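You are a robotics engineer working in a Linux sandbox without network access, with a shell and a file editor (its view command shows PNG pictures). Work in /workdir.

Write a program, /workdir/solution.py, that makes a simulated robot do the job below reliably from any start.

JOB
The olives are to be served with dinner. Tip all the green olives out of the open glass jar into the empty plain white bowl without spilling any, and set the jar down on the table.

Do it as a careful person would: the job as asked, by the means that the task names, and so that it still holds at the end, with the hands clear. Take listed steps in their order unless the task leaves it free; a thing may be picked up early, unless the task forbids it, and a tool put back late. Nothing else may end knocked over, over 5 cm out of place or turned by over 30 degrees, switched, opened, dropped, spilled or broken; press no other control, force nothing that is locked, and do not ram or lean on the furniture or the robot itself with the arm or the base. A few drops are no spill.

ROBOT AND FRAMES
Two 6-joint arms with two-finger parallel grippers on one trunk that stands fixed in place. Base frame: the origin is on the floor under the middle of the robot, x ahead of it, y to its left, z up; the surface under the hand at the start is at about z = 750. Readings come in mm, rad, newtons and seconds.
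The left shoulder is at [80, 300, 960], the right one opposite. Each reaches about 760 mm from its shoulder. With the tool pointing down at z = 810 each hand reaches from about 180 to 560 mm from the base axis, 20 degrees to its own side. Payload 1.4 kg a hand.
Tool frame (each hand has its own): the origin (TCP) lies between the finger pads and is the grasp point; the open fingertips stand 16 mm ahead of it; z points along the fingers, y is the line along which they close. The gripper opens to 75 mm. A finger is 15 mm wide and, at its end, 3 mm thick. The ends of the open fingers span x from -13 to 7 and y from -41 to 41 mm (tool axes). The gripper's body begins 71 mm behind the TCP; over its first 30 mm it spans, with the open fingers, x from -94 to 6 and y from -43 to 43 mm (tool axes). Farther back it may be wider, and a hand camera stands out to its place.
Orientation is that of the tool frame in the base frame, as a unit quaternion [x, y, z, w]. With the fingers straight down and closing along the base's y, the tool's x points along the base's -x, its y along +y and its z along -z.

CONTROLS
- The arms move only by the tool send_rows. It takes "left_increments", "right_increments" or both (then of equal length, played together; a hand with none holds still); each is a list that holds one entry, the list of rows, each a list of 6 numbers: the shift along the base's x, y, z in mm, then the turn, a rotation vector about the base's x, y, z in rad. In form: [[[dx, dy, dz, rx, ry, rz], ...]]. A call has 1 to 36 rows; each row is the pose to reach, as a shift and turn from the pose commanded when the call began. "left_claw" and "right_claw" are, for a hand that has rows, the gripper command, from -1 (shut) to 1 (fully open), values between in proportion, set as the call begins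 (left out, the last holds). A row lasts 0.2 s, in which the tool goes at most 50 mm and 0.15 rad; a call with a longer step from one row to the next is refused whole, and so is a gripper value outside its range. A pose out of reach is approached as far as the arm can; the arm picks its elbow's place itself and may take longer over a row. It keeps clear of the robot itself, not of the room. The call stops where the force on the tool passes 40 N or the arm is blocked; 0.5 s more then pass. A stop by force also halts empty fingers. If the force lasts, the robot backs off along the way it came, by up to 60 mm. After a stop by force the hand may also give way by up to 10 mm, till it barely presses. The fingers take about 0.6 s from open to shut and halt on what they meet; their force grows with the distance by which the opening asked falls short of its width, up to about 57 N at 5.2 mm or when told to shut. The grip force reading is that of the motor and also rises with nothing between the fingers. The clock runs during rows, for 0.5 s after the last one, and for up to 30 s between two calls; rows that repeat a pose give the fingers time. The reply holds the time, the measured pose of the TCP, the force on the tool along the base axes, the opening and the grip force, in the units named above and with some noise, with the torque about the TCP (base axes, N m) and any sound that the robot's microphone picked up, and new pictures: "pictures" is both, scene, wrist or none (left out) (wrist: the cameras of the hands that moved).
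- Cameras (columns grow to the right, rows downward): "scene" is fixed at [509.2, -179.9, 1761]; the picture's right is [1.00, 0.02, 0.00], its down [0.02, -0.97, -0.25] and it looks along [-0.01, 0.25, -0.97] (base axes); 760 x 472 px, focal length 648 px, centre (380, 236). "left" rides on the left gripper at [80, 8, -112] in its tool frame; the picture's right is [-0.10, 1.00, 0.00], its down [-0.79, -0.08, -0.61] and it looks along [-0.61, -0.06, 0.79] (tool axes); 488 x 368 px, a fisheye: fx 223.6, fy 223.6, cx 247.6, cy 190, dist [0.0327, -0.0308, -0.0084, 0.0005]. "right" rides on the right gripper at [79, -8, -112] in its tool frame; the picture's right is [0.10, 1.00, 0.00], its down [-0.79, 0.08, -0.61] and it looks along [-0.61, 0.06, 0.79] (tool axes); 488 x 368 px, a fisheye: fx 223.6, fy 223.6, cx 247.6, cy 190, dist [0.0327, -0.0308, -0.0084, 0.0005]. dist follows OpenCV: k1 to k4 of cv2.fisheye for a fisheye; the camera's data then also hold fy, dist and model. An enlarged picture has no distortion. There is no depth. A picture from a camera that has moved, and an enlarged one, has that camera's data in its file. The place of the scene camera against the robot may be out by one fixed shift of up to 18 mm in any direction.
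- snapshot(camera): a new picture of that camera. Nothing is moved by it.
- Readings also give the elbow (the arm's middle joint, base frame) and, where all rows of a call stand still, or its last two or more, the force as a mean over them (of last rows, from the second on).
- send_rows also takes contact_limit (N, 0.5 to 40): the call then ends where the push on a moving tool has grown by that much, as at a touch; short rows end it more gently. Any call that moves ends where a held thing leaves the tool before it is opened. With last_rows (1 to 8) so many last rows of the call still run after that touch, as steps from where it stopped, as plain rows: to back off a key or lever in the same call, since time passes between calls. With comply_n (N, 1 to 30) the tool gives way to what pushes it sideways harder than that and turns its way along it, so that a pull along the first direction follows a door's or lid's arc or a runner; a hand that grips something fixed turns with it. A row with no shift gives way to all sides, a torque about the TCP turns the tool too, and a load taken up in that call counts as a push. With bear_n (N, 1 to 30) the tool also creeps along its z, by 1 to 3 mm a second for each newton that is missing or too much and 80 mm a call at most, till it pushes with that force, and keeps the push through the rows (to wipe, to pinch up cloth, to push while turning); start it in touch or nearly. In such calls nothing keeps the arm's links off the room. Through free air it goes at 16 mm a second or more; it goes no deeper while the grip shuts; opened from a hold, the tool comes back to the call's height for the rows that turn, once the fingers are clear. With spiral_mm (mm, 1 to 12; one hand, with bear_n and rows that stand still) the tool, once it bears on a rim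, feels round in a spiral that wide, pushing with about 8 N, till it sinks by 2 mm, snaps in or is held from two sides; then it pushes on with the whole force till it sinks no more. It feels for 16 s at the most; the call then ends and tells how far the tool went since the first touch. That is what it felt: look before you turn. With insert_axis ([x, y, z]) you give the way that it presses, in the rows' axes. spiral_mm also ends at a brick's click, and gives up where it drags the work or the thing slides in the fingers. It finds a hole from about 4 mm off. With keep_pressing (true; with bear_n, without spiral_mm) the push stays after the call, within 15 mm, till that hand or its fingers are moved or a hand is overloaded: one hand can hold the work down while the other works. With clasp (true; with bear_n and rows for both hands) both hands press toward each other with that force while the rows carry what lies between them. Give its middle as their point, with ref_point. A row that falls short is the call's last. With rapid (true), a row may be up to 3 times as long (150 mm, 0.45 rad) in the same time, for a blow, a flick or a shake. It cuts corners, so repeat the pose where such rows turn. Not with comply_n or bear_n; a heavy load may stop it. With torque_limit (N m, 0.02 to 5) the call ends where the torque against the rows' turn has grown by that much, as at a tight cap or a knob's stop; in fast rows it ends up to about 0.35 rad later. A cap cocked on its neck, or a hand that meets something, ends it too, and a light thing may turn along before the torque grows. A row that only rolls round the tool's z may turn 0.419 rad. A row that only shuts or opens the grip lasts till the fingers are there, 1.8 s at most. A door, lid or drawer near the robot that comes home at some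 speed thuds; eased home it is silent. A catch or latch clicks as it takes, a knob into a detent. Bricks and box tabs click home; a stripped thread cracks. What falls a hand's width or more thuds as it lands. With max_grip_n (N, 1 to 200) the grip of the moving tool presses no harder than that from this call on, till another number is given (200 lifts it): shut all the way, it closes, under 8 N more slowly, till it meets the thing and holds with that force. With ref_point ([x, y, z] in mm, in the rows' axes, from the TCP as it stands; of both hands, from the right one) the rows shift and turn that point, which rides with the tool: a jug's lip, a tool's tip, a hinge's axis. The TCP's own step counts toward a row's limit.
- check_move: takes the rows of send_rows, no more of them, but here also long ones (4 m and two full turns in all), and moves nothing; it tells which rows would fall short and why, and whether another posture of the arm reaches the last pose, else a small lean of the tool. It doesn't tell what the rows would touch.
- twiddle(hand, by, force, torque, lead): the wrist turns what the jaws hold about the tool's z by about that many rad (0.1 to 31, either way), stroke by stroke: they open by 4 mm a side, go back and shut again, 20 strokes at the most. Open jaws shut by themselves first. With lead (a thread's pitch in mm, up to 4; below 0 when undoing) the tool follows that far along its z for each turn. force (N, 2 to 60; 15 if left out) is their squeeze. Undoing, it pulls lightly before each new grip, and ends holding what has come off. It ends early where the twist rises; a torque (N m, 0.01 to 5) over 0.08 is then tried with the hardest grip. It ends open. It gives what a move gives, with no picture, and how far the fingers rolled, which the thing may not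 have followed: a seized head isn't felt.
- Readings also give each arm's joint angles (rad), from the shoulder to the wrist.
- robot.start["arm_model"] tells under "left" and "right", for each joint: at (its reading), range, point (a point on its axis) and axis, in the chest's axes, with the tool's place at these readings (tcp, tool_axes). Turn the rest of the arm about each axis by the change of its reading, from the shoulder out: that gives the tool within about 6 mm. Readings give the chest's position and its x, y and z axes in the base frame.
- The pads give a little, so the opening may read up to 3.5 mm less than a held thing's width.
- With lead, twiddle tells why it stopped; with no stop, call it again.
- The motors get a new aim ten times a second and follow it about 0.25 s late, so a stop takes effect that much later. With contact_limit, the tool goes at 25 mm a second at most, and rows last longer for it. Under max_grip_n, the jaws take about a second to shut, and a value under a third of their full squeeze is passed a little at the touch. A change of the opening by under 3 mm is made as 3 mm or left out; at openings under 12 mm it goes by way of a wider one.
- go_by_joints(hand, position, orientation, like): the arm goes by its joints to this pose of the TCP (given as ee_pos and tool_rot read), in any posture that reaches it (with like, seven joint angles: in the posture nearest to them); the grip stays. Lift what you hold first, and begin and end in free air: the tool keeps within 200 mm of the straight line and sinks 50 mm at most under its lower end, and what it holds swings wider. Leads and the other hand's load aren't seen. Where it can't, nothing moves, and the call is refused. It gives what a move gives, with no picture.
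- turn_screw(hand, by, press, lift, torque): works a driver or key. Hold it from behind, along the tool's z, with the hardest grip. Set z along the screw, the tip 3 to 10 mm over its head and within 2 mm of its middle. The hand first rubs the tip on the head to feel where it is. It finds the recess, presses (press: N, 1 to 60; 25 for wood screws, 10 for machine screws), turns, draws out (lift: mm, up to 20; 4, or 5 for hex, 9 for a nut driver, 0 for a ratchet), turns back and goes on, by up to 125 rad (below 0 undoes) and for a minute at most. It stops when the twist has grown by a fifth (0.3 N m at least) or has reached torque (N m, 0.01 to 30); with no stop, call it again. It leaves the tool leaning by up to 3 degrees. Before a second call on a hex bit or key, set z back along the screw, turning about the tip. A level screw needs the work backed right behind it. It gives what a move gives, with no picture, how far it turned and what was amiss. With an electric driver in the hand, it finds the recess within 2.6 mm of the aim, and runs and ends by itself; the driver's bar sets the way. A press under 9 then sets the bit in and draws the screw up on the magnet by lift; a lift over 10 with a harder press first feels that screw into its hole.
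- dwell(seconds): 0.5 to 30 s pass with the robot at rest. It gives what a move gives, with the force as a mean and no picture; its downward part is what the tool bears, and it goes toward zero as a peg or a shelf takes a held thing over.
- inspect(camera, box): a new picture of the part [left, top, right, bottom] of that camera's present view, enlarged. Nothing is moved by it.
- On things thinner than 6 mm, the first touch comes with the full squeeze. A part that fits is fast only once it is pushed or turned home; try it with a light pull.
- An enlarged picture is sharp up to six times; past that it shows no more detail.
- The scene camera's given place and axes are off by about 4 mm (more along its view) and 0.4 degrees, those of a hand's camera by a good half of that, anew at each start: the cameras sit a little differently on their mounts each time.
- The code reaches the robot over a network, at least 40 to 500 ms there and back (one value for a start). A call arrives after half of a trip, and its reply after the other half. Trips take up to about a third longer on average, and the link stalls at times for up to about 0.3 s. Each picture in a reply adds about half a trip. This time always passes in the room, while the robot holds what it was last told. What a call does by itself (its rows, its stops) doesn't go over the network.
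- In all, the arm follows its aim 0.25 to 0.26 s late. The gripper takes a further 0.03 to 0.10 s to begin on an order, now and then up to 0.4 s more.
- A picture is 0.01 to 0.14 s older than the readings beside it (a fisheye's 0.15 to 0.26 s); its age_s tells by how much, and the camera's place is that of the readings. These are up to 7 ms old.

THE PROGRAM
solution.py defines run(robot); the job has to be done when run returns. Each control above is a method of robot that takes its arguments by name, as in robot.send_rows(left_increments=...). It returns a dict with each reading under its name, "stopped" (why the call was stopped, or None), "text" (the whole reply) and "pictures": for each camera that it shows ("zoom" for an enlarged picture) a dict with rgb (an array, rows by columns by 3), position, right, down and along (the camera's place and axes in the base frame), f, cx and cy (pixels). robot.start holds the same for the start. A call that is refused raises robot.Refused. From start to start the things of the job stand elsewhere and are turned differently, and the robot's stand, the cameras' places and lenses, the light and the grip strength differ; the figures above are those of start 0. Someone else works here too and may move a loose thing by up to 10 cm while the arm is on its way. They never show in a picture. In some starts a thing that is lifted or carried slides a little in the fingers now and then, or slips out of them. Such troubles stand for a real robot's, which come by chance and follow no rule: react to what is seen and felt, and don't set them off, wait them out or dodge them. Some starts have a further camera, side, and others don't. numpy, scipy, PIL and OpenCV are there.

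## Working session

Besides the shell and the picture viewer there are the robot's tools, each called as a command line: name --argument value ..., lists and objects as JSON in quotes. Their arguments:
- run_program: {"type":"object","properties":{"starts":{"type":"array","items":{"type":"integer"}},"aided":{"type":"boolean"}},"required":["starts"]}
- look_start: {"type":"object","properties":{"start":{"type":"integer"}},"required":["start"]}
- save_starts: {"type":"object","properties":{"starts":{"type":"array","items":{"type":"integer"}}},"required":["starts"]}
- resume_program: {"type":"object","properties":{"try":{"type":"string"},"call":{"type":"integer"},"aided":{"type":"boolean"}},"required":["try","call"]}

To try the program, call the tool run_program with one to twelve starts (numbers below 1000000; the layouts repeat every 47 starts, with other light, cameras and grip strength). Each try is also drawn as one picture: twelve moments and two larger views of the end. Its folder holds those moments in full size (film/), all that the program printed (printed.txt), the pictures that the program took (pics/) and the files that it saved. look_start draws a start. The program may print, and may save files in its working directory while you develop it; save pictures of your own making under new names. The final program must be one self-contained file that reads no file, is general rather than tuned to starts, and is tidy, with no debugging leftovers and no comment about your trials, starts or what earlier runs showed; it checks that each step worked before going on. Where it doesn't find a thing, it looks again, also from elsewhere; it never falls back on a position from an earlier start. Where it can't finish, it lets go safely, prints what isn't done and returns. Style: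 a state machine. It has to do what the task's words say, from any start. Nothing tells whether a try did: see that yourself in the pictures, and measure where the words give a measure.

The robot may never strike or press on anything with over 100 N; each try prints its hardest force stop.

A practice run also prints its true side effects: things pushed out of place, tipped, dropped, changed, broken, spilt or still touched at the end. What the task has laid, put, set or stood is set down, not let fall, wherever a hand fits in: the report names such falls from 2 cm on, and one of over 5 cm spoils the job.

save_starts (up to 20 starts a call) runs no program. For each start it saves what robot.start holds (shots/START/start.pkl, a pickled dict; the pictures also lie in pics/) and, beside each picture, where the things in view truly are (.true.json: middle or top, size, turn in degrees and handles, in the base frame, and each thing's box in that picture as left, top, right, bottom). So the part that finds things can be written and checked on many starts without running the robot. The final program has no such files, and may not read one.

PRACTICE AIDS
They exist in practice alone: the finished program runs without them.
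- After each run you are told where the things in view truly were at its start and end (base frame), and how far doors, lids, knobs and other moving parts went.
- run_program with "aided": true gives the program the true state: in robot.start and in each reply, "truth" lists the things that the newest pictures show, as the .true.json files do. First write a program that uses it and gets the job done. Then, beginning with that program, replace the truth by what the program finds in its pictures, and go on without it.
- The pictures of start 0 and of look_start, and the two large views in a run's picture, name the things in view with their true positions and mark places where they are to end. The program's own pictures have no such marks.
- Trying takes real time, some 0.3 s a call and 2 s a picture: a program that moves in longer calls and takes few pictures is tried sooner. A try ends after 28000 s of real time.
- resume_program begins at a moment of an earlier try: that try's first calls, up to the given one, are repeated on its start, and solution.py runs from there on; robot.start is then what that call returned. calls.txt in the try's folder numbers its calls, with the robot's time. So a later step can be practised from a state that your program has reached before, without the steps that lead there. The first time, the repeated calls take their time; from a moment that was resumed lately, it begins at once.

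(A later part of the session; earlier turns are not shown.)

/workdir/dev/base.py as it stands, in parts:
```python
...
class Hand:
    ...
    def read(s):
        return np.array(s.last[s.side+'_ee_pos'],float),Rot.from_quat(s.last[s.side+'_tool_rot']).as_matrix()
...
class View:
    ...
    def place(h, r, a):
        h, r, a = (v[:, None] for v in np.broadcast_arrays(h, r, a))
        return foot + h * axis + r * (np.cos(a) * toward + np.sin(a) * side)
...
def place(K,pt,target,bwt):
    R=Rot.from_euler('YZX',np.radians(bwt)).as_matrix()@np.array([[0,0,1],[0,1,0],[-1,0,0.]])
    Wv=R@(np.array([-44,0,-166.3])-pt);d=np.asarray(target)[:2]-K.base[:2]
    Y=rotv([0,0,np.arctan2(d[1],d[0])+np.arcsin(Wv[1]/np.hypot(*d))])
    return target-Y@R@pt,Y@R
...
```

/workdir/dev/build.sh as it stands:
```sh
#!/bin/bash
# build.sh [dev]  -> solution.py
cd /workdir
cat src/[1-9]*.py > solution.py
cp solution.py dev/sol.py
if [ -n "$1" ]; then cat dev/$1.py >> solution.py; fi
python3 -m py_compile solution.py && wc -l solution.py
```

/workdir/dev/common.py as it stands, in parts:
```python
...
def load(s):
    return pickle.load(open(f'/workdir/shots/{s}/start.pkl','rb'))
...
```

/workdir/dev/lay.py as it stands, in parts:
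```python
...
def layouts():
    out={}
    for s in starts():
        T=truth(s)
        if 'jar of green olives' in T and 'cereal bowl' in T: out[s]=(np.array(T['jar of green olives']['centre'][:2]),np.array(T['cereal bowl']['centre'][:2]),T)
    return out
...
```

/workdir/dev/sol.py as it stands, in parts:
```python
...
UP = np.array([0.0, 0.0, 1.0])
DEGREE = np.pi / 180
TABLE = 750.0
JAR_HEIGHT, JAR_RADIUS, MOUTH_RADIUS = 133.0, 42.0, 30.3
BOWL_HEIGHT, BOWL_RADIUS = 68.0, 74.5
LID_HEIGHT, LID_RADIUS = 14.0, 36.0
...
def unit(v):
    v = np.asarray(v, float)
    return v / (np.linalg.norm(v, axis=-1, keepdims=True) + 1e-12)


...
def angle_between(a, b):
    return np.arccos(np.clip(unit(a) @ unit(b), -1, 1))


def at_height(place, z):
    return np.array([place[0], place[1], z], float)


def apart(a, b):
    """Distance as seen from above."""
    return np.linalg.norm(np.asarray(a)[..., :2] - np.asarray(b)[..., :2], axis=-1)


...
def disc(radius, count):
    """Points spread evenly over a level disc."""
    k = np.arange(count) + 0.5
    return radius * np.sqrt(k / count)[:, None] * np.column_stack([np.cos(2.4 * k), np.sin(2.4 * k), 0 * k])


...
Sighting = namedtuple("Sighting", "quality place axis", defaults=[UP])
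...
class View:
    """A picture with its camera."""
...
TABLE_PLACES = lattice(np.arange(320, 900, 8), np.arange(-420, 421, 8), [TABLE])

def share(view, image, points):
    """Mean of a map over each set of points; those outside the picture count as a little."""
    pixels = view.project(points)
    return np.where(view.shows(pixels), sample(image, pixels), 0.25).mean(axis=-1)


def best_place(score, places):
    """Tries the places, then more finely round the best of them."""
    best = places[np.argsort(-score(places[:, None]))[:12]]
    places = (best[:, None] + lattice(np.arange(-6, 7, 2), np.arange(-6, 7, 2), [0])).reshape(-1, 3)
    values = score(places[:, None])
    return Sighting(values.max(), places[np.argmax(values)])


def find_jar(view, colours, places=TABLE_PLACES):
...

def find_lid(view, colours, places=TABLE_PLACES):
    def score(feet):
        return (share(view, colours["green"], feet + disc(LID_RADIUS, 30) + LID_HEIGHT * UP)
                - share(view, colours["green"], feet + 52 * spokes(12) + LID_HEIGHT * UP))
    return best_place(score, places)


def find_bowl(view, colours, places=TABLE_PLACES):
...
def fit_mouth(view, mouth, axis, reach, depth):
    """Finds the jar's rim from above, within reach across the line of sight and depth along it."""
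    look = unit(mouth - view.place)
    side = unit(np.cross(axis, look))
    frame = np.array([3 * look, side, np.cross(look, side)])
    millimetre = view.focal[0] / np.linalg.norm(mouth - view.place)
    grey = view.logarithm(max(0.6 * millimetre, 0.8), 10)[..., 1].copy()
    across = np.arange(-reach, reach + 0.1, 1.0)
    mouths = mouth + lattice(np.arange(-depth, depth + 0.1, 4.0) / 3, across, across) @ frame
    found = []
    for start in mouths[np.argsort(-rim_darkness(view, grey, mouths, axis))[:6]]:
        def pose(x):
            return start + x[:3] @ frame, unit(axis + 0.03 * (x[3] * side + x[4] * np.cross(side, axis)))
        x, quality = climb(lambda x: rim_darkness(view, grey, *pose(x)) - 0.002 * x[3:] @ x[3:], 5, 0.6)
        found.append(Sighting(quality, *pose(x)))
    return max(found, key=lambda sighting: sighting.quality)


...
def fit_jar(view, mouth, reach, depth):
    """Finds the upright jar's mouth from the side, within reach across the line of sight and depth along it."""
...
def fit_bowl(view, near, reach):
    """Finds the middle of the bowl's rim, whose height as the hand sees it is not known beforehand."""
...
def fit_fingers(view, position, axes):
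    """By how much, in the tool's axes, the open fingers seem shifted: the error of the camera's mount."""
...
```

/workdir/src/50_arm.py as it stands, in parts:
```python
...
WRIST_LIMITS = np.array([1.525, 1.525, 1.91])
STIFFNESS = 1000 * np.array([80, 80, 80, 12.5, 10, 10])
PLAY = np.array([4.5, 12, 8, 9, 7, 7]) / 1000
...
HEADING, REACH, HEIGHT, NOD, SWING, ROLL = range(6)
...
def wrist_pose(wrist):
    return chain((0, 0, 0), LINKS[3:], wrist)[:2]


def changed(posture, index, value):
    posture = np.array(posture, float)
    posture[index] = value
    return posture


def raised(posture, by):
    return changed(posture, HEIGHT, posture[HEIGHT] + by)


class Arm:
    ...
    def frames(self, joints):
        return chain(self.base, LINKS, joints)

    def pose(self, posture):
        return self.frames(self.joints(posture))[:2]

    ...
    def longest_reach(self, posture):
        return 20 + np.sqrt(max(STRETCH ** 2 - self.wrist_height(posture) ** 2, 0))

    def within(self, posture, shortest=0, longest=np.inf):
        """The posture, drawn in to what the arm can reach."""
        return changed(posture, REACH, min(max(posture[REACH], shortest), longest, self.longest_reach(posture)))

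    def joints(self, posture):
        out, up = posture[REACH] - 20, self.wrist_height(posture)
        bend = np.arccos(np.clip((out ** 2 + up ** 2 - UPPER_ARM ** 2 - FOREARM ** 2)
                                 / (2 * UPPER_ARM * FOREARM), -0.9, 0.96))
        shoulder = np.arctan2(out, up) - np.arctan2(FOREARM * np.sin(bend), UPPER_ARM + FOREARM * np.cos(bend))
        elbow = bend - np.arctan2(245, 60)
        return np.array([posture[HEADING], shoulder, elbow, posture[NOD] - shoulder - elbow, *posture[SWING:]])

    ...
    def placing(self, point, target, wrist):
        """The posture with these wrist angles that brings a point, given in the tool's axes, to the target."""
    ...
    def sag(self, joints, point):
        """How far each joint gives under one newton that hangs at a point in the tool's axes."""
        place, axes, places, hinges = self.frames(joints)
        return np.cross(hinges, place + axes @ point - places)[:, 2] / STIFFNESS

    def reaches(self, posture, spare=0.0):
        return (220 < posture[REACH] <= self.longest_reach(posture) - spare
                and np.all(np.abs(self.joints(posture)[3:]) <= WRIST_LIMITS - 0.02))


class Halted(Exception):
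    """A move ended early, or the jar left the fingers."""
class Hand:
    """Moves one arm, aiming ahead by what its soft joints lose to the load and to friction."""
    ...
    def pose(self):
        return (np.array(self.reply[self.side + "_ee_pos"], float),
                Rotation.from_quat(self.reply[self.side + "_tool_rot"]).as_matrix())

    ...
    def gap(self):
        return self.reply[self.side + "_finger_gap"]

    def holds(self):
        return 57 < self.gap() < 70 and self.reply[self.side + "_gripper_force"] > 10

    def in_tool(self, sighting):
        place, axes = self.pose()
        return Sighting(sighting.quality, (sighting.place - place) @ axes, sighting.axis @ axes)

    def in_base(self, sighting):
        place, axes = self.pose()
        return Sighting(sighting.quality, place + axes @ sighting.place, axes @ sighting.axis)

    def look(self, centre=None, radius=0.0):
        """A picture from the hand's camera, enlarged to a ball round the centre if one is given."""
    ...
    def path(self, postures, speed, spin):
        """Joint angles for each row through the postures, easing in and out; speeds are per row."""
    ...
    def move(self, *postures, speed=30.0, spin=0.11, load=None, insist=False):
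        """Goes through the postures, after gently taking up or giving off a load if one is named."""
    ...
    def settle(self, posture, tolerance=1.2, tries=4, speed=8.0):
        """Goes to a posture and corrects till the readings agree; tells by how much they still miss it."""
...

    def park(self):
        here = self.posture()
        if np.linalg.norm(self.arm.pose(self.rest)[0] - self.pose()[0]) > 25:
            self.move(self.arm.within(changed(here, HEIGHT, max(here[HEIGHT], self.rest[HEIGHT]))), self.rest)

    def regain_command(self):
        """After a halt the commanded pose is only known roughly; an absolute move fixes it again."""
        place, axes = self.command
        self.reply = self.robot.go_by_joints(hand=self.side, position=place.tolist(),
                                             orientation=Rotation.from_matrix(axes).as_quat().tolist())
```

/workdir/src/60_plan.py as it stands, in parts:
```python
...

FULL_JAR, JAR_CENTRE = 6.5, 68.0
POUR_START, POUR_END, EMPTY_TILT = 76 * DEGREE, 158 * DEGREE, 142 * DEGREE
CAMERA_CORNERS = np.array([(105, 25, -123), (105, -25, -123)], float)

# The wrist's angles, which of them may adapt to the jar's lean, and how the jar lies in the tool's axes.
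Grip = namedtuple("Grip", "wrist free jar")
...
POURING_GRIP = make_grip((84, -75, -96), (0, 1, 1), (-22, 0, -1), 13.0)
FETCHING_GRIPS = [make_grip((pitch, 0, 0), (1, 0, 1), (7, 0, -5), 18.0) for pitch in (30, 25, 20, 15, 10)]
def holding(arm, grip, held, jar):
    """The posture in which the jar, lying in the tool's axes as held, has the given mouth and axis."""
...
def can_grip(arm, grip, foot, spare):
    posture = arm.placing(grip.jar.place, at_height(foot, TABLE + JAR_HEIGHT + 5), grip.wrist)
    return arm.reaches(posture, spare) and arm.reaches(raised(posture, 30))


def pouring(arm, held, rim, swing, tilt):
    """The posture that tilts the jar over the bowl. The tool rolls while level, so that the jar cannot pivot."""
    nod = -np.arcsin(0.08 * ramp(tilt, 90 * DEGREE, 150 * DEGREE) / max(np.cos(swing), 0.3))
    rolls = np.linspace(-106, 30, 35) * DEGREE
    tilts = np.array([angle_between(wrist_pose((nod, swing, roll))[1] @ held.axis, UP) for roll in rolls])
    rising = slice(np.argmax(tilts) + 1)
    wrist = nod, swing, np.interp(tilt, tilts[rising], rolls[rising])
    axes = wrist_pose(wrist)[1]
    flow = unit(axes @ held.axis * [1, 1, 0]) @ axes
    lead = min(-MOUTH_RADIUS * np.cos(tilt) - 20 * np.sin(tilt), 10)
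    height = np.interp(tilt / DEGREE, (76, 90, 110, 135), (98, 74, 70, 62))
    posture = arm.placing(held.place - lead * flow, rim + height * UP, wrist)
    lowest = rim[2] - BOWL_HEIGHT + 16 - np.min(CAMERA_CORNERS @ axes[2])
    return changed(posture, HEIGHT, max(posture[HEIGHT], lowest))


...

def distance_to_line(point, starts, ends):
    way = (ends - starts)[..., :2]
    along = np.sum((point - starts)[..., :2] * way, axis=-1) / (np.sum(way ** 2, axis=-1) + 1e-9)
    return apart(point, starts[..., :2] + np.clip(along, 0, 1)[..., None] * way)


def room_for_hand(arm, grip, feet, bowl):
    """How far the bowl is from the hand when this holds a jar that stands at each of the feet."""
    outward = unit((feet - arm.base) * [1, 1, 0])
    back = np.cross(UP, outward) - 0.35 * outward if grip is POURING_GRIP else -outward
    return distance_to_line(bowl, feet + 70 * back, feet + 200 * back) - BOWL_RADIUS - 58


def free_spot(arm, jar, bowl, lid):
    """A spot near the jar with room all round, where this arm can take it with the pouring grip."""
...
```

```bash
cd /workdir && python3 - <<'E'
s=open('src/60_plan.py').read()
a=s.index('def pouring(');b=s.index('def distance_to_line')
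s=s[:a]+'''def pouring(arm, held, rim, style, tilt):
    """The posture that tilts the jar over the bowl. The tool rolls while level, so that the jar cannot pivot."""
    nod, swing = DEGREE * np.interp(tilt / DEGREE, (90, 150), style.nods), DEGREE * style.swing
    rolls = np.linspace(-106, 46, 39) * DEGREE
    tilts = np.array([angle_between(wrist_pose((nod, swing, roll))[1] @ held.axis, UP) for roll in rolls])
    rising = slice(np.argmin(tilts), np.argmax(tilts) + 1)
    wrist = nod, swing, np.interp(tilt, tilts[rising], rolls[rising])
    axes = wrist_pose(wrist)[1]
    flow = unit(axes @ held.axis * [1, 1, 0]) @ axes
    lead = min(-MOUTH_RADIUS * np.cos(tilt) - THROW * np.sin(tilt), 10)
    height = np.interp(tilt / DEGREE, (76, 90, 110, 135), (98, 74, 70, 62))
    posture = arm.placing(held.place - lead * flow, rim + height * UP, wrist)
    camera_clear = rim[2] - BOWL_HEIGHT + 16 - np.min(CAMERA_CORNERS @ axes[2])
    return changed(posture, HEIGHT, max(posture[HEIGHT], camera_clear))


def choose_style(arm, held, rim):
    """The best style for pouring into this bowl, with a penalty that grows where the arm falls short."""
    def rated(style):
        postures = [pouring(arm, held, rim, style, tilt) for tilt in (POUR_START, 120 * DEGREE, POUR_END)]
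        if not all(arm.reaches(arm.within(posture)) for posture in postures):
            return style._replace(penalty=np.inf)
        short = max(posture[REACH] - arm.longest_reach(posture) for posture in postures)
        return style._replace(penalty=style.penalty + max(short + 10, 0))
    return min(map(rated, POURING_STYLES), key=lambda style: style.penalty)


def way_to_bowl(arm, held, rim, style):
    """Postures from the half tilted jar to a good view of the bowl, with the mouth kept over it if possible."""
    last = pouring(arm, held, rim, style, POUR_START)
    way = [arm.within(arm.placing(held.place, rim + 165 * UP, DEGREE * np.array([40, -75, -100])), 300, 490)]
    for swing in np.arange(-70 * DEGREE, last[SWING] - 0.3, 35 * DEGREE):
        way.append(arm.within(arm.placing(held.place, rim + 135 * UP, (0.1, swing, last[ROLL])), 345, 470))
    return way + [arm.within(arm.placing(held.place + [0, 0, 35], rim + 120 * UP, last[NOD:]), min(last[REACH], 350))]


'''+s[b:]
s=s.replace('''FULL_JAR, JAR_CENTRE = 6.5, 68.0
''','''JAR_WEIGHT, JAR_CENTRE, THROW = 6.5, 68.0, 20.0
''')
s=s.replace('''# The wrist's angles, which''','''# The wrist's swing and its first and last nod in degrees. The straighter the wrist, the more the jar drags it down.
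Style = namedtuple("Style", "swing nods penalty")
POURING_STYLES = (Style(65, (0, -11), 0), Style(75, (0, -8), 1), Style(80, (0, 0), 2), Style(58, (0, -9), 3),
                  Style(50, (0, -7), 7), Style(42, (0, -6), 13), Style(35, (0, -5), 19),
                  Style(-80, (0, 0), 8), Style(-82, (25, 25), 10))
OUT_OF_REACH = 65
# The wrist's angles, which''')
open('src/60_plan.py','w').write(s)
s=open('src/50_arm.py').read()
s=s.replace('''        return (220 < posture[REACH] <= self.longest_reach(posture) - spare
                and np.all(np.abs(self.joints(posture)[3:]) <= WRIST_LIMITS - 0.02))
''','''        return (200 < posture[REACH] <= self.longest_reach(posture) - spare
                and abs(self.joints(posture)[3]) <= WRIST_LIMITS[0] - 0.08)
''')
open('src/50_arm.py','w').write(s)
E
cat > src/70_job.py <<'E'
# ---------------------------------------------------------------- the job

class Job:
    """A state machine: each state is a method that returns the next one."""
    MOST_VISITS = 9

    def __init__(self, robot):
        self.robot = robot
        self.hands = [Hand(robot, "left"), Hand(robot, "right")]
        self.hand = self.pourer = self.hands[0]
        self.jar = self.bowl = self.lid = self.spot = None  # places on the table
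        self.grip = self.seen = self.held = None            # the grip in use; the jar as it stood, and in the hand
        self.rim = self.style = None                        # the bowl as the pouring hand sees it
        self.way = []
        self.grip_higher = 0.0
        self.begun = self.poured = self.served = self.standing = False

    def run(self):
        state, visits = self.prepare, Counter()
        while state:
            visits[state] += 1
            if visits[state] > self.MOST_VISITS:
                print(f"Giving up: too many attempts to {state.__name__}.")
                state = self.give_up
            try:
                state = state()
            except (Halted, self.robot.Refused) as trouble:
                print(f"Trouble in '{state.__name__}': {trouble}")
                state = self.recover

    # ---- looking

    def fixed_views(self):
        for camera in ("scene", "side"):
            if camera in self.robot.start["pictures"]:
                yield View(self.robot.snapshot(camera=camera)["pictures"][camera])

    def all_views(self):
        yield from self.fixed_views()
        for hand in self.hands:
            for inward in (0.4, 0.8):
                hand.move(np.array([-np.sign(hand.rest[HEADING]) * inward, 350, TABLE + 300, 75 * DEGREE, 0, 0]))
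                yield hand.look()
            hand.park()

    def glance(self):
        """Notes where the bowl and the lid are now, if the scene camera sees them well."""
        view = next(self.fixed_views())
        colours = view.colours()
        bowl, lid = find_bowl(view, colours, places_near(self.bowl, 140)), find_lid(view, colours)
        if bowl.quality > 0.55:
            self.bowl = bowl.place
        if lid.quality > 0.5:
            self.lid = lid.place

    def locate(self, guess, reach):
        """The jar's mouth as the working hand sees it, or None."""
        if self.grip is not POURING_GRIP:
            seen = fit_jar(self.hand.look(guess.place - 45 * UP, 70 + reach), guess.place, reach, reach)
            return seen if seen.quality > 0.17 else None
        view, mouth = self.hand.look(guess.place, 45 + 1.5 * reach), guess.place
        if reach > 16:
            mouth = at_height(find_jar(view, view.colours(), places_near(mouth, reach + 10)).place, mouth[2])
        seen = fit_mouth(view, mouth, guess.axis, min(reach, 16), min(2 * reach, 24))
        return seen if seen.quality > 0.28 else None

    def check_hold(self):
        """Looks how the jar lies in the fingers, and tells by how much it has pivoted from the planned grip."""
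        seen = self.locate(self.hand.in_base(self.held), 8)
        if seen:
            self.held = self.hand.in_tool(seen)
        self.hand.load_point = self.held.place - JAR_CENTRE * self.held.axis
        return angle_between(self.held.axis, self.grip.jar.axis)

    # ---- states

    def prepare(self):
        for hand in self.hands:
            fingers = fit_fingers(hand.look(hand.pose()[0], 70), *hand.pose())
            if fingers.quality > 0.25:
                hand.camera_error = fingers.place
            hand.park()
        return self.survey

    def survey(self):
        jar = bowl = lid = Sighting(0.0, None)
        places = TABLE_PLACES
        if self.begun:
            bowl, places = Sighting(0.55, self.bowl), places[apart(places, self.bowl) > 100]
        for view in self.all_views():
            colours = view.colours()
            jar = better(jar, find_jar(view, colours, places))
            bowl, lid = better(bowl, find_bowl(view, colours)), better(lid, find_lid(view, colours))
            if min(jar.quality, bowl.quality) > 0.45:
                break
        for hand in self.hands:
            hand.park()
        if jar.quality < 0.27 or bowl.quality < 0.4:
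            print("The jar or the bowl is not in sight; looking again.")
            return self.survey
        self.jar, self.bowl, self.lid = jar.place, bowl.place, lid.place if lid.quality > 0.35 else None
        return self.plan

    def plan(self):
        def trouble(hand):
            style = choose_style(hand.arm, POURING_GRIP.jar, self.bowl + BOWL_HEIGHT * UP)
            return style.penalty + (0 if ready(hand) else 4 + 0.04 * abs(apart(self.jar, hand.arm.base) - 500))

        def ready(hand):
            return (can_grip(hand.arm, POURING_GRIP, self.jar, 5)
                    and room_for_hand(hand.arm, POURING_GRIP, self.jar, self.bowl) > 15)

        self.pourer = min(self.hands, key=trouble)
        if trouble(self.pourer) > OUT_OF_REACH + 15:
            print("The bowl is out of reach.")
            return self.give_up
        if ready(self.pourer):
            self.hand, self.grip = self.pourer, POURING_GRIP
            return self.approach
        for hand in sorted(self.hands, key=lambda hand: apart(self.jar, hand.arm.base)):
            for grip in FETCHING_GRIPS:
                if can_grip(hand.arm, grip, self.jar, -20 if grip is FETCHING_GRIPS[-1] else 8) \
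                        and room_for_hand(hand.arm, grip, self.jar, self.bowl) > 0:
                    self.hand, self.grip = hand, grip
                    return self.approach
        print("The jar is out of reach.")
        return self.give_up

    def approach(self):
        hand, arm, grip = self.hand, self.hand.arm, self.grip
        for other in self.hands:
            if other is not hand:
                other.park()
        guess = Sighting(0.0, self.jar + (JAR_HEIGHT + 6) * UP)
        ahead = unit(UP - grip.jar.axis[2] * grip.jar.axis)
        hover = arm.within(arm.placing(grip.jar.place + 80 * ahead - 55 * grip.jar.axis, guess.place, grip.wrist))
        hand.move(hand.aloft(hand.posture()), hand.aloft(hover), hover)
        self.seen = self.locate(guess, 40)
        if not self.seen:
            print("The jar is not where it was; looking again.")
            hand.park()
            return self.survey
        self.jar = at_height(self.seen.place, TABLE)
        self.glance()
        if can_grip(arm, grip, self.jar, -3) and room_for_hand(arm, grip, self.jar, self.bowl) > 0:
            return self.grasp
        return self.plan

    def grasp(self):
        hand, grip = self.hand, self.grip

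        def target(above=0.0):
            return raised(holding(hand.arm, grip, grip.jar, self.seen), above + self.grip_higher)

        hand.settle(target(32), tolerance=4, speed=20)
        self.seen = self.locate(self.seen, 14)
        if not self.seen:
            raise Halted("the jar is no longer under the fingers")
        hand.settle(target(22), tolerance=2)
        for _ in range(3):
            hand.settle(target(), tries=3, speed=5)
            self.seen = self.locate(self.seen, 7) or self.seen
            miss = np.abs(hand.in_tool(self.seen).place - grip.jar.place + self.grip_higher * grip.jar.axis)
            if np.all(miss < (1.5, 2.5, 4)):
                break
        if miss.max() > 8:
            raise Halted("the fingers do not get round the neck")
        hand.fingers(-1)
        if not hand.holds():
            raise Halted("the fingers closed on nothing")
        self.held = hand.in_tool(self.seen)
        self.check_hold()
        if grip is POURING_GRIP and hand.gap() > 64.1 and self.grip_higher < 3.5:
            hand.fingers(1)
            self.seen = self.locate(self.seen, 8) or self.seen
            self.grip_higher += 2.0
            return self.grasp
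        self.grip_higher, self.spot = 0.0, at_height(self.seen.place, TABLE)
        return self.lift if grip is POURING_GRIP else self.fetch

    def fetch(self):
        hand = self.hand
        spot = free_spot(self.pourer.arm, self.jar, self.bowl, self.lid)
        over_lid = self.lid is not None and distance_to_line(self.lid, self.jar, spot) < LID_RADIUS + JAR_RADIUS + 25
        over_bowl = distance_to_line(self.bowl, self.jar, spot) < BOWL_RADIUS + JAR_RADIUS + 20
        height = 22 + max(LID_HEIGHT * over_lid, BOWL_HEIGHT * over_bowl)
        way = [raised(self.standing_at(place), height) for place in np.linspace(self.spot, spot, 5)[1:]]
        hand.move(hand.arm.within(raised(hand.posture(), height)), *way, speed=15, load=JAR_WEIGHT)
        self.spot = spot
        return self.set_down

    def lift(self):
        self.hand.move(raised(self.hand.posture(), 20), speed=5, load=JAR_WEIGHT)
        if self.check_hold() > 12 * DEGREE:
            print("The jar hangs askew; taking it anew.")
            return self.set_down
        return self.carry

    def carry(self):
        hand = self.hand
        self.glance()
        self.rim = self.bowl + (BOWL_HEIGHT + 8) * UP
        self.style = choose_style(hand.arm, self.held, self.rim)
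        if self.style.penalty > OUT_OF_REACH:
            return self.set_down
        self.way = [hand.aloft(hand.posture(), 235), *way_to_bowl(hand.arm, self.held, self.rim, self.style)]
        hand.move(*self.way[:2], speed=15, spin=0.07)
        hand.move(*self.way[2:], spin=0.1)
        return self.aim

    def aim(self):
        hand = self.hand
        if self.check_hold() > 20 * DEGREE:
            print("The jar has turned in the fingers; taking it anew.")
            return self.bring_back
        for reach in (45, 130, 45):
            rim = fit_bowl(hand.look(), self.rim, reach)
            if rim.quality < 0.15:
                continue
            moved, self.rim = apart(rim.place, self.rim), rim.place
            if moved < 40:
                return self.pour
            hand.move(way_to_bowl(hand.arm, self.held, self.rim, self.style)[-1], speed=12)
        print("The bowl is not under the jar; looking again.")
        return self.bring_back

    def pour(self):
        hand = self.hand
        self.begun = True
        hand.move(self.tilted(POUR_START), speed=8)
        stops = DEGREE * np.array([76, 92, 106, 120, 136, POUR_END / DEGREE])
        for first, last in zip(stops, stops[1:]):
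            hand.move(*map(self.tilted, np.linspace(first, last, 3)[1:]), speed=3, spin=(last - first) / 18)
            self.check_hold()
        return self.shake_out

    def shake_out(self):
        hand = self.hand
        tilt = angle_between(hand.in_base(self.held).axis, UP)
        hand.move(*[self.tilted(tilt - 16 * DEGREE), self.tilted(POUR_END)] * 3, spin=0.09)
        self.poured = tilt > EMPTY_TILT
        if not self.poured:
            print("The jar did not tip far enough; taking it anew.")
        return self.bring_back

    def bring_back(self):
        hand = self.hand
        tilt = angle_between(hand.in_base(self.held).axis, UP)
        if tilt > POUR_START + 0.2:
            hand.move(*map(self.tilted, np.linspace(tilt, POUR_START, 7)[1:]), speed=12, spin=0.08)
        here = hand.posture()
        way = [posture for posture in self.way[:0:-1]
               if posture[SWING] < here[SWING] + 0.1 and posture[NOD] > here[NOD] - 0.2]
        if way:
            hand.move(*way, spin=0.1)
        hand.move(self.way[0], speed=20, spin=0.08)
        self.way = []
        self.glance()
        if self.lid is not None and apart(self.lid, self.spot) < LID_RADIUS + JAR_RADIUS + 5:
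            self.spot = free_spot(hand.arm, self.spot, self.bowl, self.lid)
        hand.move(hand.aloft(self.standing_at(self.spot), 235), raised(self.standing_at(self.spot), 20), speed=15)
        return self.set_down

    def set_down(self):
        hand = self.hand
        self.check_hold()
        hand.move(raised(self.standing_at(self.spot), 12), raised(self.standing_at(self.spot), -6), speed=4, spin=0.04)
        for _ in range(4):
            before = hand.posture()
            hand.move(before, load=0.0)
            if before[HEIGHT] - hand.posture()[HEIGHT] < 1.5:
                break
        hand.fingers(1)
        hand.move(hand.arm.within(raised(hand.posture(), 45)), speed=8)
        hand.park()
        return self.verify if self.poured else self.survey

    def verify(self):
        for view in self.all_views():
            colours = view.colours()
            self.served |= find_heap(view, colours, places_near(self.bowl, 40)).quality > 0.3
            places = places_near(self.spot, 120)
            self.standing |= find_jar(view, colours, places[apart(places, self.bowl) > 100]).quality > 0.27
            if self.served and self.standing:
                break
        return self.finish

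    def recover(self):
        hand = self.hand
        if hand.load:
            if not self.way:
                self.spot = at_height(hand.in_base(self.held).place, TABLE)
            return self.bring_back if self.way else self.set_down
        if hand.holds():
            hand.fingers(1)
        hand.move(hand.aloft(hand.posture()), speed=12)
        hand.fingers(1)
        for hand in self.hands:
            hand.park()
            hand.regain_command()
        self.way, self.grip_higher = [], 0.0
        return self.verify if self.poured else self.survey

    def give_up(self):
        for step in (self.bring_back, self.set_down, self.set_down):
            try:
                if self.hand.load and (self.way or step != self.bring_back):
                    step()
            except (Halted, self.robot.Refused) as trouble:
                print(f"Trouble while putting the jar back: {trouble}")
        return self.finish

    def finish(self):
        for hand in self.hands:
            try:
                if hand.gap() < 70:
                    hand.fingers(1)
                hand.load = 0.0
                hand.park()
            except (Halted, self.robot.Refused) as trouble:
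                print(f"The {hand.side} hand is not parked: {trouble}")
        if not (self.poured and self.served):
            print("Not done: the olives are not all known to be in the bowl.")
        elif not self.standing:
            print("Not done: the jar is not seen standing on the table.")
        else:
            print("Done: the olives are in the bowl and the jar stands on the table.")

    # ---- postures with the jar in the hand

    def standing_at(self, spot):
        return holding(self.hand.arm, self.grip, self.held, self.seen._replace(place=at_height(spot, self.seen.place[2])))

    def tilted(self, tilt):
        return self.hand.arm.within(pouring(self.hand.arm, self.held, self.rim, self.style, tilt))


def run(robot):
    Job(robot).run()
E
python3 - <<'E'
s=open('/workdir/src/30_find.py').read()
s=s.replace('''def share(view''','''def places_near(place, reach):
    return TABLE_PLACES[apart(TABLE_PLACES, place) < reach]


def better(*sightings):
    return max(sightings, key=lambda sighting: sighting.quality)


def share(view''')
s=s.replace('''def find_lid(''','''def find_heap(view, colours, places):
    return best_place(lambda feet: share(view, colours["olive"], feet + disc(35, 40) + 30 * UP), places)


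def find_lid(''')
open('/workdir/src/30_find.py','w').write(s)
s=open('/workdir/src/40_fit.py').read()
s=s.replace('max(found, key=lambda sighting: sighting.quality)','better(*found)')
open('/workdir/src/40_fit.py','w').write(s)
E
cat > dev/logw.py <<'E'


# ======== development logging
import time as _time, pickle as _pickle
np.set_printoptions(suppress=True, precision=1, linewidth=200)
_LOG = open("log.txt", "w")
_T = {}
_FITS = []
def _log(*a): print(*a, file=_LOG, flush=True)
def _truth():
    j, b = _T.get("jar of green olives"), _T.get("cereal bowl")
    return (f"J{j['centre']} tilt {j['tilt']} low {j['foot_top_z'][0]}" if j else "") + (f" B{b['centre']}" if b else "")
class _Spy:
    def __init__(s, r): s.r = r; s.n = 0
    def __getattr__(s, name):
        f = getattr(s.r, name)
        if name not in ("send_rows", "snapshot", "inspect", "go_by_joints", "dwell"): return f
        def g(**k):
            r = f(**k); s.n += 1
            for t in r.get("truth") or []: _T[t["name"]] = t
            if name == "send_rows": _T["rows"] = max(len(v[0]) for a, v in k.items() if a.endswith("increments"))
            if r.get("sound"): _log("   SOUND", r["sound"])
            return r
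        return g
def _wrap_state(name):
    f = getattr(Job, name)
    def g(self):
        _log(f"== {name} #{self.robot.n} {self.hand.side}", "jar", self.jar, "bowl", self.bowl, "lid", self.lid, self.style if name == "aim" else "", self.grip.wrist / DEGREE if name == "approach" else "")
        return f(self)
    g.__name__ = name
    setattr(Job, name, g)
for _n in "prepare survey plan approach grasp fetch lift carry aim pour shake_out bring_back set_down verify recover give_up finish".split():
    if hasattr(Job, _n): _wrap_state(_n)
def _wrap_fit(name):
    f = globals()[name]
    def g(view, *a, **k):
        t = _time.process_time(); r = f(view, *a, **k)
        extra = ""
        if name in ("fit_mouth", "fit_jar"):
            h = _JOB.hand.in_tool(r)
            extra = f"off {h.place - _JOB.grip.jar.place} lean {np.cross(_JOB.grip.jar.axis, h.axis) / DEGREE} from guess {r.place - a[0]}"
        if name.startswith("fit_"):
            _FITS.append((name, _JOB.robot.n, view.place.tolist(), [np.asarray(x).tolist() for x in a], float(r.quality), r.place.tolist(), r.axis.tolist(), [x.tolist() for x in _JOB.hand.pose()]))
            open("fits.txt", "w").write(repr(_FITS))
        _log(f"   #{_JOB.robot.n} {name} q {r.quality:.2f}", r.place, r.axis[:2] / DEGREE, extra, f"{_time.process_time() - t:.1f}s", _truth())
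        return r
    globals()[name] = g
for _n in "fit_mouth fit_jar fit_bowl fit_fingers find_jar find_bowl find_lid find_heap".split(): _wrap_fit(_n)
_move = Hand.move
def _m(self, *postures, **k):
    try: _move(self, *postures, **k)
    finally:
        p, R = self.pose()
        _log(f"   #{self.robot.n} move t {self.reply['clock']} n {_T.get('rows')}", p, "err", p - self.arm.pose(postures[-1])[0], "wr", self.posture()[3:] / DEGREE,
             f"sag {Rotation.from_matrix(R @ self.command[1].T).magnitude():.3f} W {self.load:.1f} gap {self.gap()}", _truth())
Hand.move = _m
_fingers = Hand.fingers
def _f(self, claw):
    _fingers(self, claw); _log(f"   #{self.robot.n} fingers", claw, self.gap(), self.reply[self.side + "_gripper_force"], self.pose()[0], _truth())
Hand.fingers = _f
def run(robot):
    global _JOB
    for t in robot.start.get("truth") or []: _T[t["name"]] = t
    _JOB = Job(_Spy(robot)); _JOB.run()
E
dev/build.sh logw
cat > dev/p4.py <<'E'
import sys; sys.path.insert(0,'/workdir/dev')
from sol import *
from lay import layouts
from common import load
np.set_printoptions(suppress=True,precision=0,linewidth=200)
class Rb:
    start=load(0)
    class Refused(Exception): pass
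def sagang(arm,po,com,W=6.5):
    q=arm.joints(po);s=arm.sag(q,com);qc=q+W*s-0.5*PLAY*np.tanh(s*STIFFNESS/30)
    return Rotation.from_matrix(arm.frames(qc)[1]@arm.frames(q)[1].T).magnitude()
def setp(h,po):
    p,R=h.arm.pose(po);h.reply=dict(h.reply);h.reply[h.side+'_ee_pos']=p;h.reply[h.side+'_tool_rot']=Rotation.from_matrix(R).as_quat()
for s,(J,B,T) in layouts().items():
    if s>46: break
    j=Job(Rb());j.jar=at_height(J,750);j.bowl=at_height(B,750);j.lid=at_height(T['lid']['centre'],750)
    st=j.plan();out=[s,st.__name__[:4],j.pourer.side[0],j.hand.side[0],j.grip.wrist[:1]/DEGREE]
    if j.grip is not POURING_GRIP:
        S=free_spot(j.pourer.arm,j.jar,j.bowl,j.lid);j.seen=Sighting(1,at_height(J,890));j.held=j.grip.jar
        po=raised(j.standing_at(S),22)
        out+=[S[:2],'len %d bowl %d/%d lid %d/%d sag %.3f'%(apart(S,J),apart(S,B),distance_to_line(j.bowl,j.jar,S),apart(S,j.lid),distance_to_line(j.lid,j.jar,S),sagang(j.hand.arm,po,j.held.place-68*j.held.axis)),j.hand.arm.reaches(po)]
        p0=j.pourer;j.jar=S;j.plan();out+=[j.grip is POURING_GRIP and j.pourer is p0]
    h=j.pourer;held=POURING_GRIP.jar;rim=j.bowl+76*UP;sty=choose_style(h.arm,held,rim);way=way_to_bowl(h.arm,held,rim,sty)
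    setp(h,way[0]);path=h.path(way[1:],30,0.1);com=held.place-68*held.axis
    F=[h.arm.frames(q) for q in path]
    out+=['| w',sty.swing,'pen %d'%sty.penalty,'rows',len(path),'sag %.3f %.3f'%(sagang(h.arm,way[0],com),sagang(h.arm,way[-1],com)),'tilt %d'%(max(angle_between(f[1]@held.axis,UP) for f in F)/DEGREE),'q4 %d'%(min(q[3] for q in path)/DEGREE),'off %d'%max(apart(f[0]+f[1]@held.place,B) for f in F if angle_between(f[1]@held.axis,UP)>1.2),'x %d'%max((f[0]+f[1]@(held.place-133*held.axis))[0] for f in F)]
    print(*out)
E
python3 dev/p4.py
```

```text
1123 solution.py
0 appr l l [30.] [472.  52.] len 259 bowl 175/171 lid 212/117 sag 0.146 True True | w 65 pen 0 rows 26 sag 0.146 0.105 tilt 78 q4 -52 off 55 x 722
1 appr r l [30.] [488. -20.] len 224 bowl 206/177 lid 220/177 sag 0.152 True True | w 65 pen 0 rows 26 sag 0.146 0.103 tilt 78 q4 -54 off 44 x 733
2 appr l l [84.] | w 65 pen 0 rows 25 sag 0.142 0.090 tilt 78 q4 -72 off 45 x 587
3 appr l l [84.] | w 65 pen 0 rows 26 sag 0.146 0.098 tilt 78 q4 -61 off 34 x 623
4 appr r l [30.] [504. -28.] len 172 bowl 177/177 lid 294/203 sag 0.153 True True | w 65 pen 0 rows 25 sag 0.142 0.091 tilt 78 q4 -71 off 40 x 693
5 appr l l [25.] [552. 108.] len 173 bowl 264/263 lid 142/142 sag 0.158 True True | w 58 pen 3 rows 26 sag 0.146 0.121 tilt 77 q4 -49 off 83 x 680
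6 appr r l [30.] [504. -12.] len 112 bowl 268/268 lid 232/151 sag 0.153 True True | w 65 pen 0 rows 26 sag 0.146 0.094 tilt 78 q4 -66 off 35 x 745
7 appr l l [30.] [544. 132.] len 109 bowl 303/280 lid 168/168 sag 0.149 True True | w 58 pen 3 rows 26 sag 0.146 0.123 tilt 77 q4 -47 off 92 x 674
8 appr l l [84.] | w 65 pen 0 rows 26 sag 0.145 0.094 tilt 78 q4 -67 off 35 x 642
9 appr l l [30.] [544. 156.] len 95 bowl 261/256 lid 144/144 sag 0.149 True True | w 65 pen 0 rows 26 sag 0.146 0.099 tilt 78 q4 -60 off 35 x 642
10 appr l l [30.] [576. 164.] len 126 bowl 241/241 lid 138/138 sag 0.152 True True | w 65 pen 0 rows 26 sag 0.146 0.095 tilt 78 q4 -66 off 35 x 632
11 appr l l [84.] | w 65 pen 0 rows 26 sag 0.146 0.098 tilt 78 q4 -62 off 35 x 652
12 appr l l [30.] [544. 116.] len 138 bowl 215/214 lid 145/138 sag 0.150 True True | w 65 pen 0 rows 26 sag 0.146 0.101 tilt 78 q4 -58 off 35 x 661
13 appr l l [30.] [504.  44.] len 89 bowl 184/184 lid 162/117 sag 0.149 True True | w 65 pen 0 rows 26 sag 0.146 0.100 tilt 78 q4 -59 off 35 x 620
14 appr l l [84.] | w 65 pen 0 rows 26 sag 0.146 0.103 tilt 78 q4 -54 off 46 x 625
15 appr l l [30.] [536.  60.] len 92 bowl 202/202 lid 140/139 sag 0.152 True True | w 65 pen 0 rows 26 sag 0.146 0.102 tilt 78 q4 -56 off 35 x 636
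16 appr l l [84.] | w 65 pen 0 rows 27 sag 0.146 0.107 tilt 77 q4 -47 off 76 x 679
17 appr r l [30.] [480. -20.] len 269 bowl 176/170 lid 327/239 sag 0.151 True True | w 65 pen 0 rows 26 sag 0.145 0.093 tilt 78 q4 -68 off 34 x 706
18 appr l l [30.] [560. 124.] len 36 bowl 252/252 lid 139/139 sag 0.151 True True | w 75 pen 1 rows 27 sag 0.141 0.068 tilt 78 q4 -71 off 56 x 569
19 appr r l [30.] [472. -12.] len 287 bowl 214/192 lid 225/129 sag 0.150 True True | w 65 pen 0 rows 26 sag 0.146 0.101 tilt 78 q4 -57 off 35 x 728
20 appr l l [30.] [576. 164.] len 110 bowl 274/266 lid 138/138 sag 0.152 True True | w 65 pen 0 rows 27 sag 0.146 0.107 tilt 77 q4 -48 off 72 x 710
21 appr l l [30.] [576. 164.] len 127 bowl 197/196 lid 138/138 sag 0.152 True True | w 65 pen 0 rows 27 sag 0.146 0.105 tilt 77 q4 -50 off 64 x 749
22 appr l l [30.] [552. 108.] len 163 bowl 222/222 lid 142/142 sag 0.151 True True | w 65 pen 0 rows 26 sag 0.146 0.099 tilt 78 q4 -60 off 34 x 638
23 appr l l [30.] [512.  36.] len 34 bowl 196/180 lid 214/214 sag 0.151 True True | w 65 pen 0 rows 26 sag 0.146 0.105 tilt 78 q4 -51 off 56 x 651
24 appr r l [15.] [488. -36.] len 319 bowl 179/176 lid 307/187 sag 0.171 True True | w 65 pen 0 rows 26 sag 0.144 0.092 tilt 78 q4 -69 off 35 x 709
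25 appr l l [84.] | w 65 pen 0 rows 26 sag 0.146 0.103 tilt 78 q4 -55 off 41 x 714
26 appr r l [30.] [512. -28.] len 96 bowl 256/256 lid 231/183 sag 0.154 True True | w 75 pen 1 rows 26 sag 0.139 0.066 tilt 78 q4 -74 off 76 x 684
27 appr l l [30.] [448.  76.] len 266 bowl 161/133 lid 201/108 sag 0.143 True True | w 65 pen 0 rows 26 sag 0.146 0.099 tilt 78 q4 -60 off 34 x 708
28 appr l l [30.] [536. 108.] len 80 bowl 177/169 lid 142/137 sag 0.150 True True | w 65 pen 0 rows 26 sag 0.146 0.105 tilt 78 q4 -51 off 59 x 735
29 appr l l [30.] [552. 108.] len 61 bowl 207/207 lid 142/140 sag 0.151 True True | w 65 pen 0 rows 26 sag 0.146 0.097 tilt 78 q4 -63 off 34 x 632
30 appr r r [84.] | w 65 pen 0 rows 26 sag 0.143 0.092 tilt 78 q4 -69 off 32 x 704
31 appr l l [30.] [576. 164.] len 141 bowl 184/184 lid 138/138 sag 0.152 True True | w 65 pen 0 rows 26 sag 0.145 0.094 tilt 78 q4 -68 off 35 x 660
32 appr l l [25.] [536.  60.] len 163 bowl 212/196 lid 140/140 sag 0.159 True True | w 65 pen 0 rows 26 sag 0.146 0.105 tilt 78 q4 -51 off 59 x 663
33 appr l l [30.] [568. 132.] len 103 bowl 183/183 lid 136/136 sag 0.152 True True | w 75 pen 1 rows 26 sag 0.138 0.065 tilt 78 q4 -75 off 84 x 621
34 appr l l [20.] [552. 108.] len 190 bowl 296/296 lid 142/142 sag 0.164 True True | w 65 pen 0 rows 26 sag 0.146 0.103 tilt 78 q4 -54 off 45 x 612
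35 appr r l [30.] [496. -12.] len 123 bowl 198/198 lid 281/194 sag 0.152 True True | w 75 pen 1 rows 26 sag 0.138 0.065 tilt 78 q4 -75 off 84 x 656
36 appr l l [84.] | w 75 pen 1 rows 26 sag 0.139 0.066 tilt 78 q4 -73 off 72 x 568
37 appr l l [30.] [496.  36.] len 112 bowl 267/267 lid 172/111 sag 0.149 True True | w 50 pen 7 rows 25 sag 0.146 0.140 tilt 76 q4 -46 off 111 x 640
38 appr l l [15.] [552. 108.] len 194 bowl 216/216 lid 142/142 sag 0.169 True True | w 65 pen 0 rows 26 sag 0.146 0.095 tilt 78 q4 -65 off 35 x 612
39 appr l l [30.] [528.  76.] len 142 bowl 273/265 lid 143/138 sag 0.150 True True | w 65 pen 1 rows 27 sag 0.146 0.108 tilt 77 q4 -46 off 80 x 639
40 appr l l [30.] [552. 108.] len 155 bowl 215/210 lid 149/140 sag 0.151 True True | w 58 pen 3 rows 26 sag 0.146 0.121 tilt 77 q4 -50 off 82 x 721
41 appr r l [25.] [488.   4.] len 309 bowl 244/244 lid 270/136 sag 0.157 True True | w 65 pen 0 rows 26 sag 0.146 0.096 tilt 78 q4 -64 off 35 x 745
42 appr l l [20.] [536.  60.] len 205 bowl 197/197 lid 140/137 sag 0.165 True True | w 65 pen 0 rows 26 sag 0.146 0.099 tilt 78 q4 -60 off 34 x 616
43 appr r r [84.] | w 75 pen 1 rows 26 sag 0.138 0.065 tilt 78 q4 -75 off 78 x 672
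44 appr l l [25.] [536.  60.] len 177 bowl 211/210 lid 153/141 sag 0.159 True True | w 65 pen 0 rows 27 sag 0.146 0.106 tilt 77 q4 -50 off 66 x 669
45 appr r l [30.] [448.  28.] len 151 bowl 324/250 lid 311/177 sag 0.146 True True | w 35 pen 49 rows 23 sag 0.146 0.173 tilt 76 q4 -37 off 168 x 731
46 appr r l [30.] [480.  12.] len 117 bowl 220/220 lid 248/169 sag 0.149 True True | w 65 pen 0 rows 26 sag 0.144 0.092 tilt 78 q4 -69 off 34 x 707
```

run_program --starts '[3]' --aided true

```text
start 3: the program crashed; ended at 8 s after 5 calls; force stops 0; side effects: none; picture: runs/024_start3/film.png
truly, at the start (base frame, mm): jar of green olives middle [534.0, 143.0, 816.0], turned -122.0 degrees; cereal bowl middle [499.0, -116.0, 784.0], turned -101.0 degrees; lid middle [550.0, 250.0, 757.0], turned -90.0 degrees; dinner fork middle [705.0, -383.0, 772.0], turned 19.0 degrees; piece of stuffing middle [763.0, -320.0, 769.0], turned -51.0 degrees; piece of stuffing middle [784.0, -327.0, 768.0], turned -90.0 degrees
truly, at the end (base frame, mm): jar of green olives middle [534.0, 143.0, 816.0], turned -122.0 degrees; cereal bowl middle [499.0, -116.0, 784.0], turned -101.0 degrees; lid middle [550.0, 250.0, 757.0], turned -90.0 degrees
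Traceback (most recent call last):
  File "solution.py", line 1123, in run
    _JOB = Job(_Spy(robot)); _JOB.run()
                             ~~~~~~~~^^
  File "solution.py", line 746, in run
    state = state()
  File "solution.py", line 1088, in g
    return f(self)
  File "solution.py", line 857, in approach
    hand.move(hand.aloft(hand.posture()), hand.aloft(hover), hover)
              ^^^^^^^^^^
AttributeError: 'Hand' object has no attribute 'aloft'
```

```bash
cd /workdir && python3 - <<'E'
s=open('src/50_arm.py').read()
s=s.replace('''    def park(self):
        here = self.posture()
        if np.linalg.norm(self.arm.pose(self.rest)[0] - self.pose()[0]) > 25:
            self.move(self.arm.within(changed(here, HEIGHT, max(here[HEIGHT], self.rest[HEIGHT]))), self.rest)
''','''    def aloft(self, posture, height=260):
        return self.arm.within(changed(posture, HEIGHT, TABLE + height))

    def park(self):
        if np.linalg.norm(self.arm.pose(self.rest)[0] - self.pose()[0]) > 25:
            self.move(self.aloft(self.posture()), self.rest)
''')
open('src/50_arm.py','w').write(s)
E
dev/build.sh logw; wc -l src/*
```

```text
1125 solution.py
   90 src/10_head.py
   87 src/20_view.py
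   62 src/30_find.py
  149 src/40_fit.py
  232 src/50_arm.py
  102 src/60_plan.py
  339 src/70_job.py
 1061 total
```

run_program --starts '[3]' --aided true

```text
start 3: the program ran to its end; ended at 177 s after 91 calls; force stops 0; side effects: cereal bowl tipped; cereal bowl was pushed out of place; picture: runs/025_start3/film.png
truly, at the start (base frame, mm): jar of green olives middle [534.0, 143.0, 816.0], turned -122.0 degrees; cereal bowl middle [499.0, -116.0, 784.0], turned -101.0 degrees; lid middle [550.0, 250.0, 757.0], turned -90.0 degrees; dinner fork middle [705.0, -383.0, 772.0], turned 19.0 degrees; piece of stuffing middle [763.0, -320.0, 769.0], turned -51.0 degrees; piece of stuffing middle [784.0, -327.0, 768.0], turned -90.0 degrees
truly, at the end (base frame, mm): jar of green olives middle [550.0, -175.0, 838.0], turned -169.0 degrees; cereal bowl middle [517.0, -137.0, 798.0], turned -110.0 degrees; lid middle [550.0, 250.0, 757.0], turned -90.0 degrees
Trouble in 'bring_back': stopped in row 29 (left hand): the held thing left the tool; the commanded pose is now the measured one
Not done: the jar is not seen standing on the table.
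```

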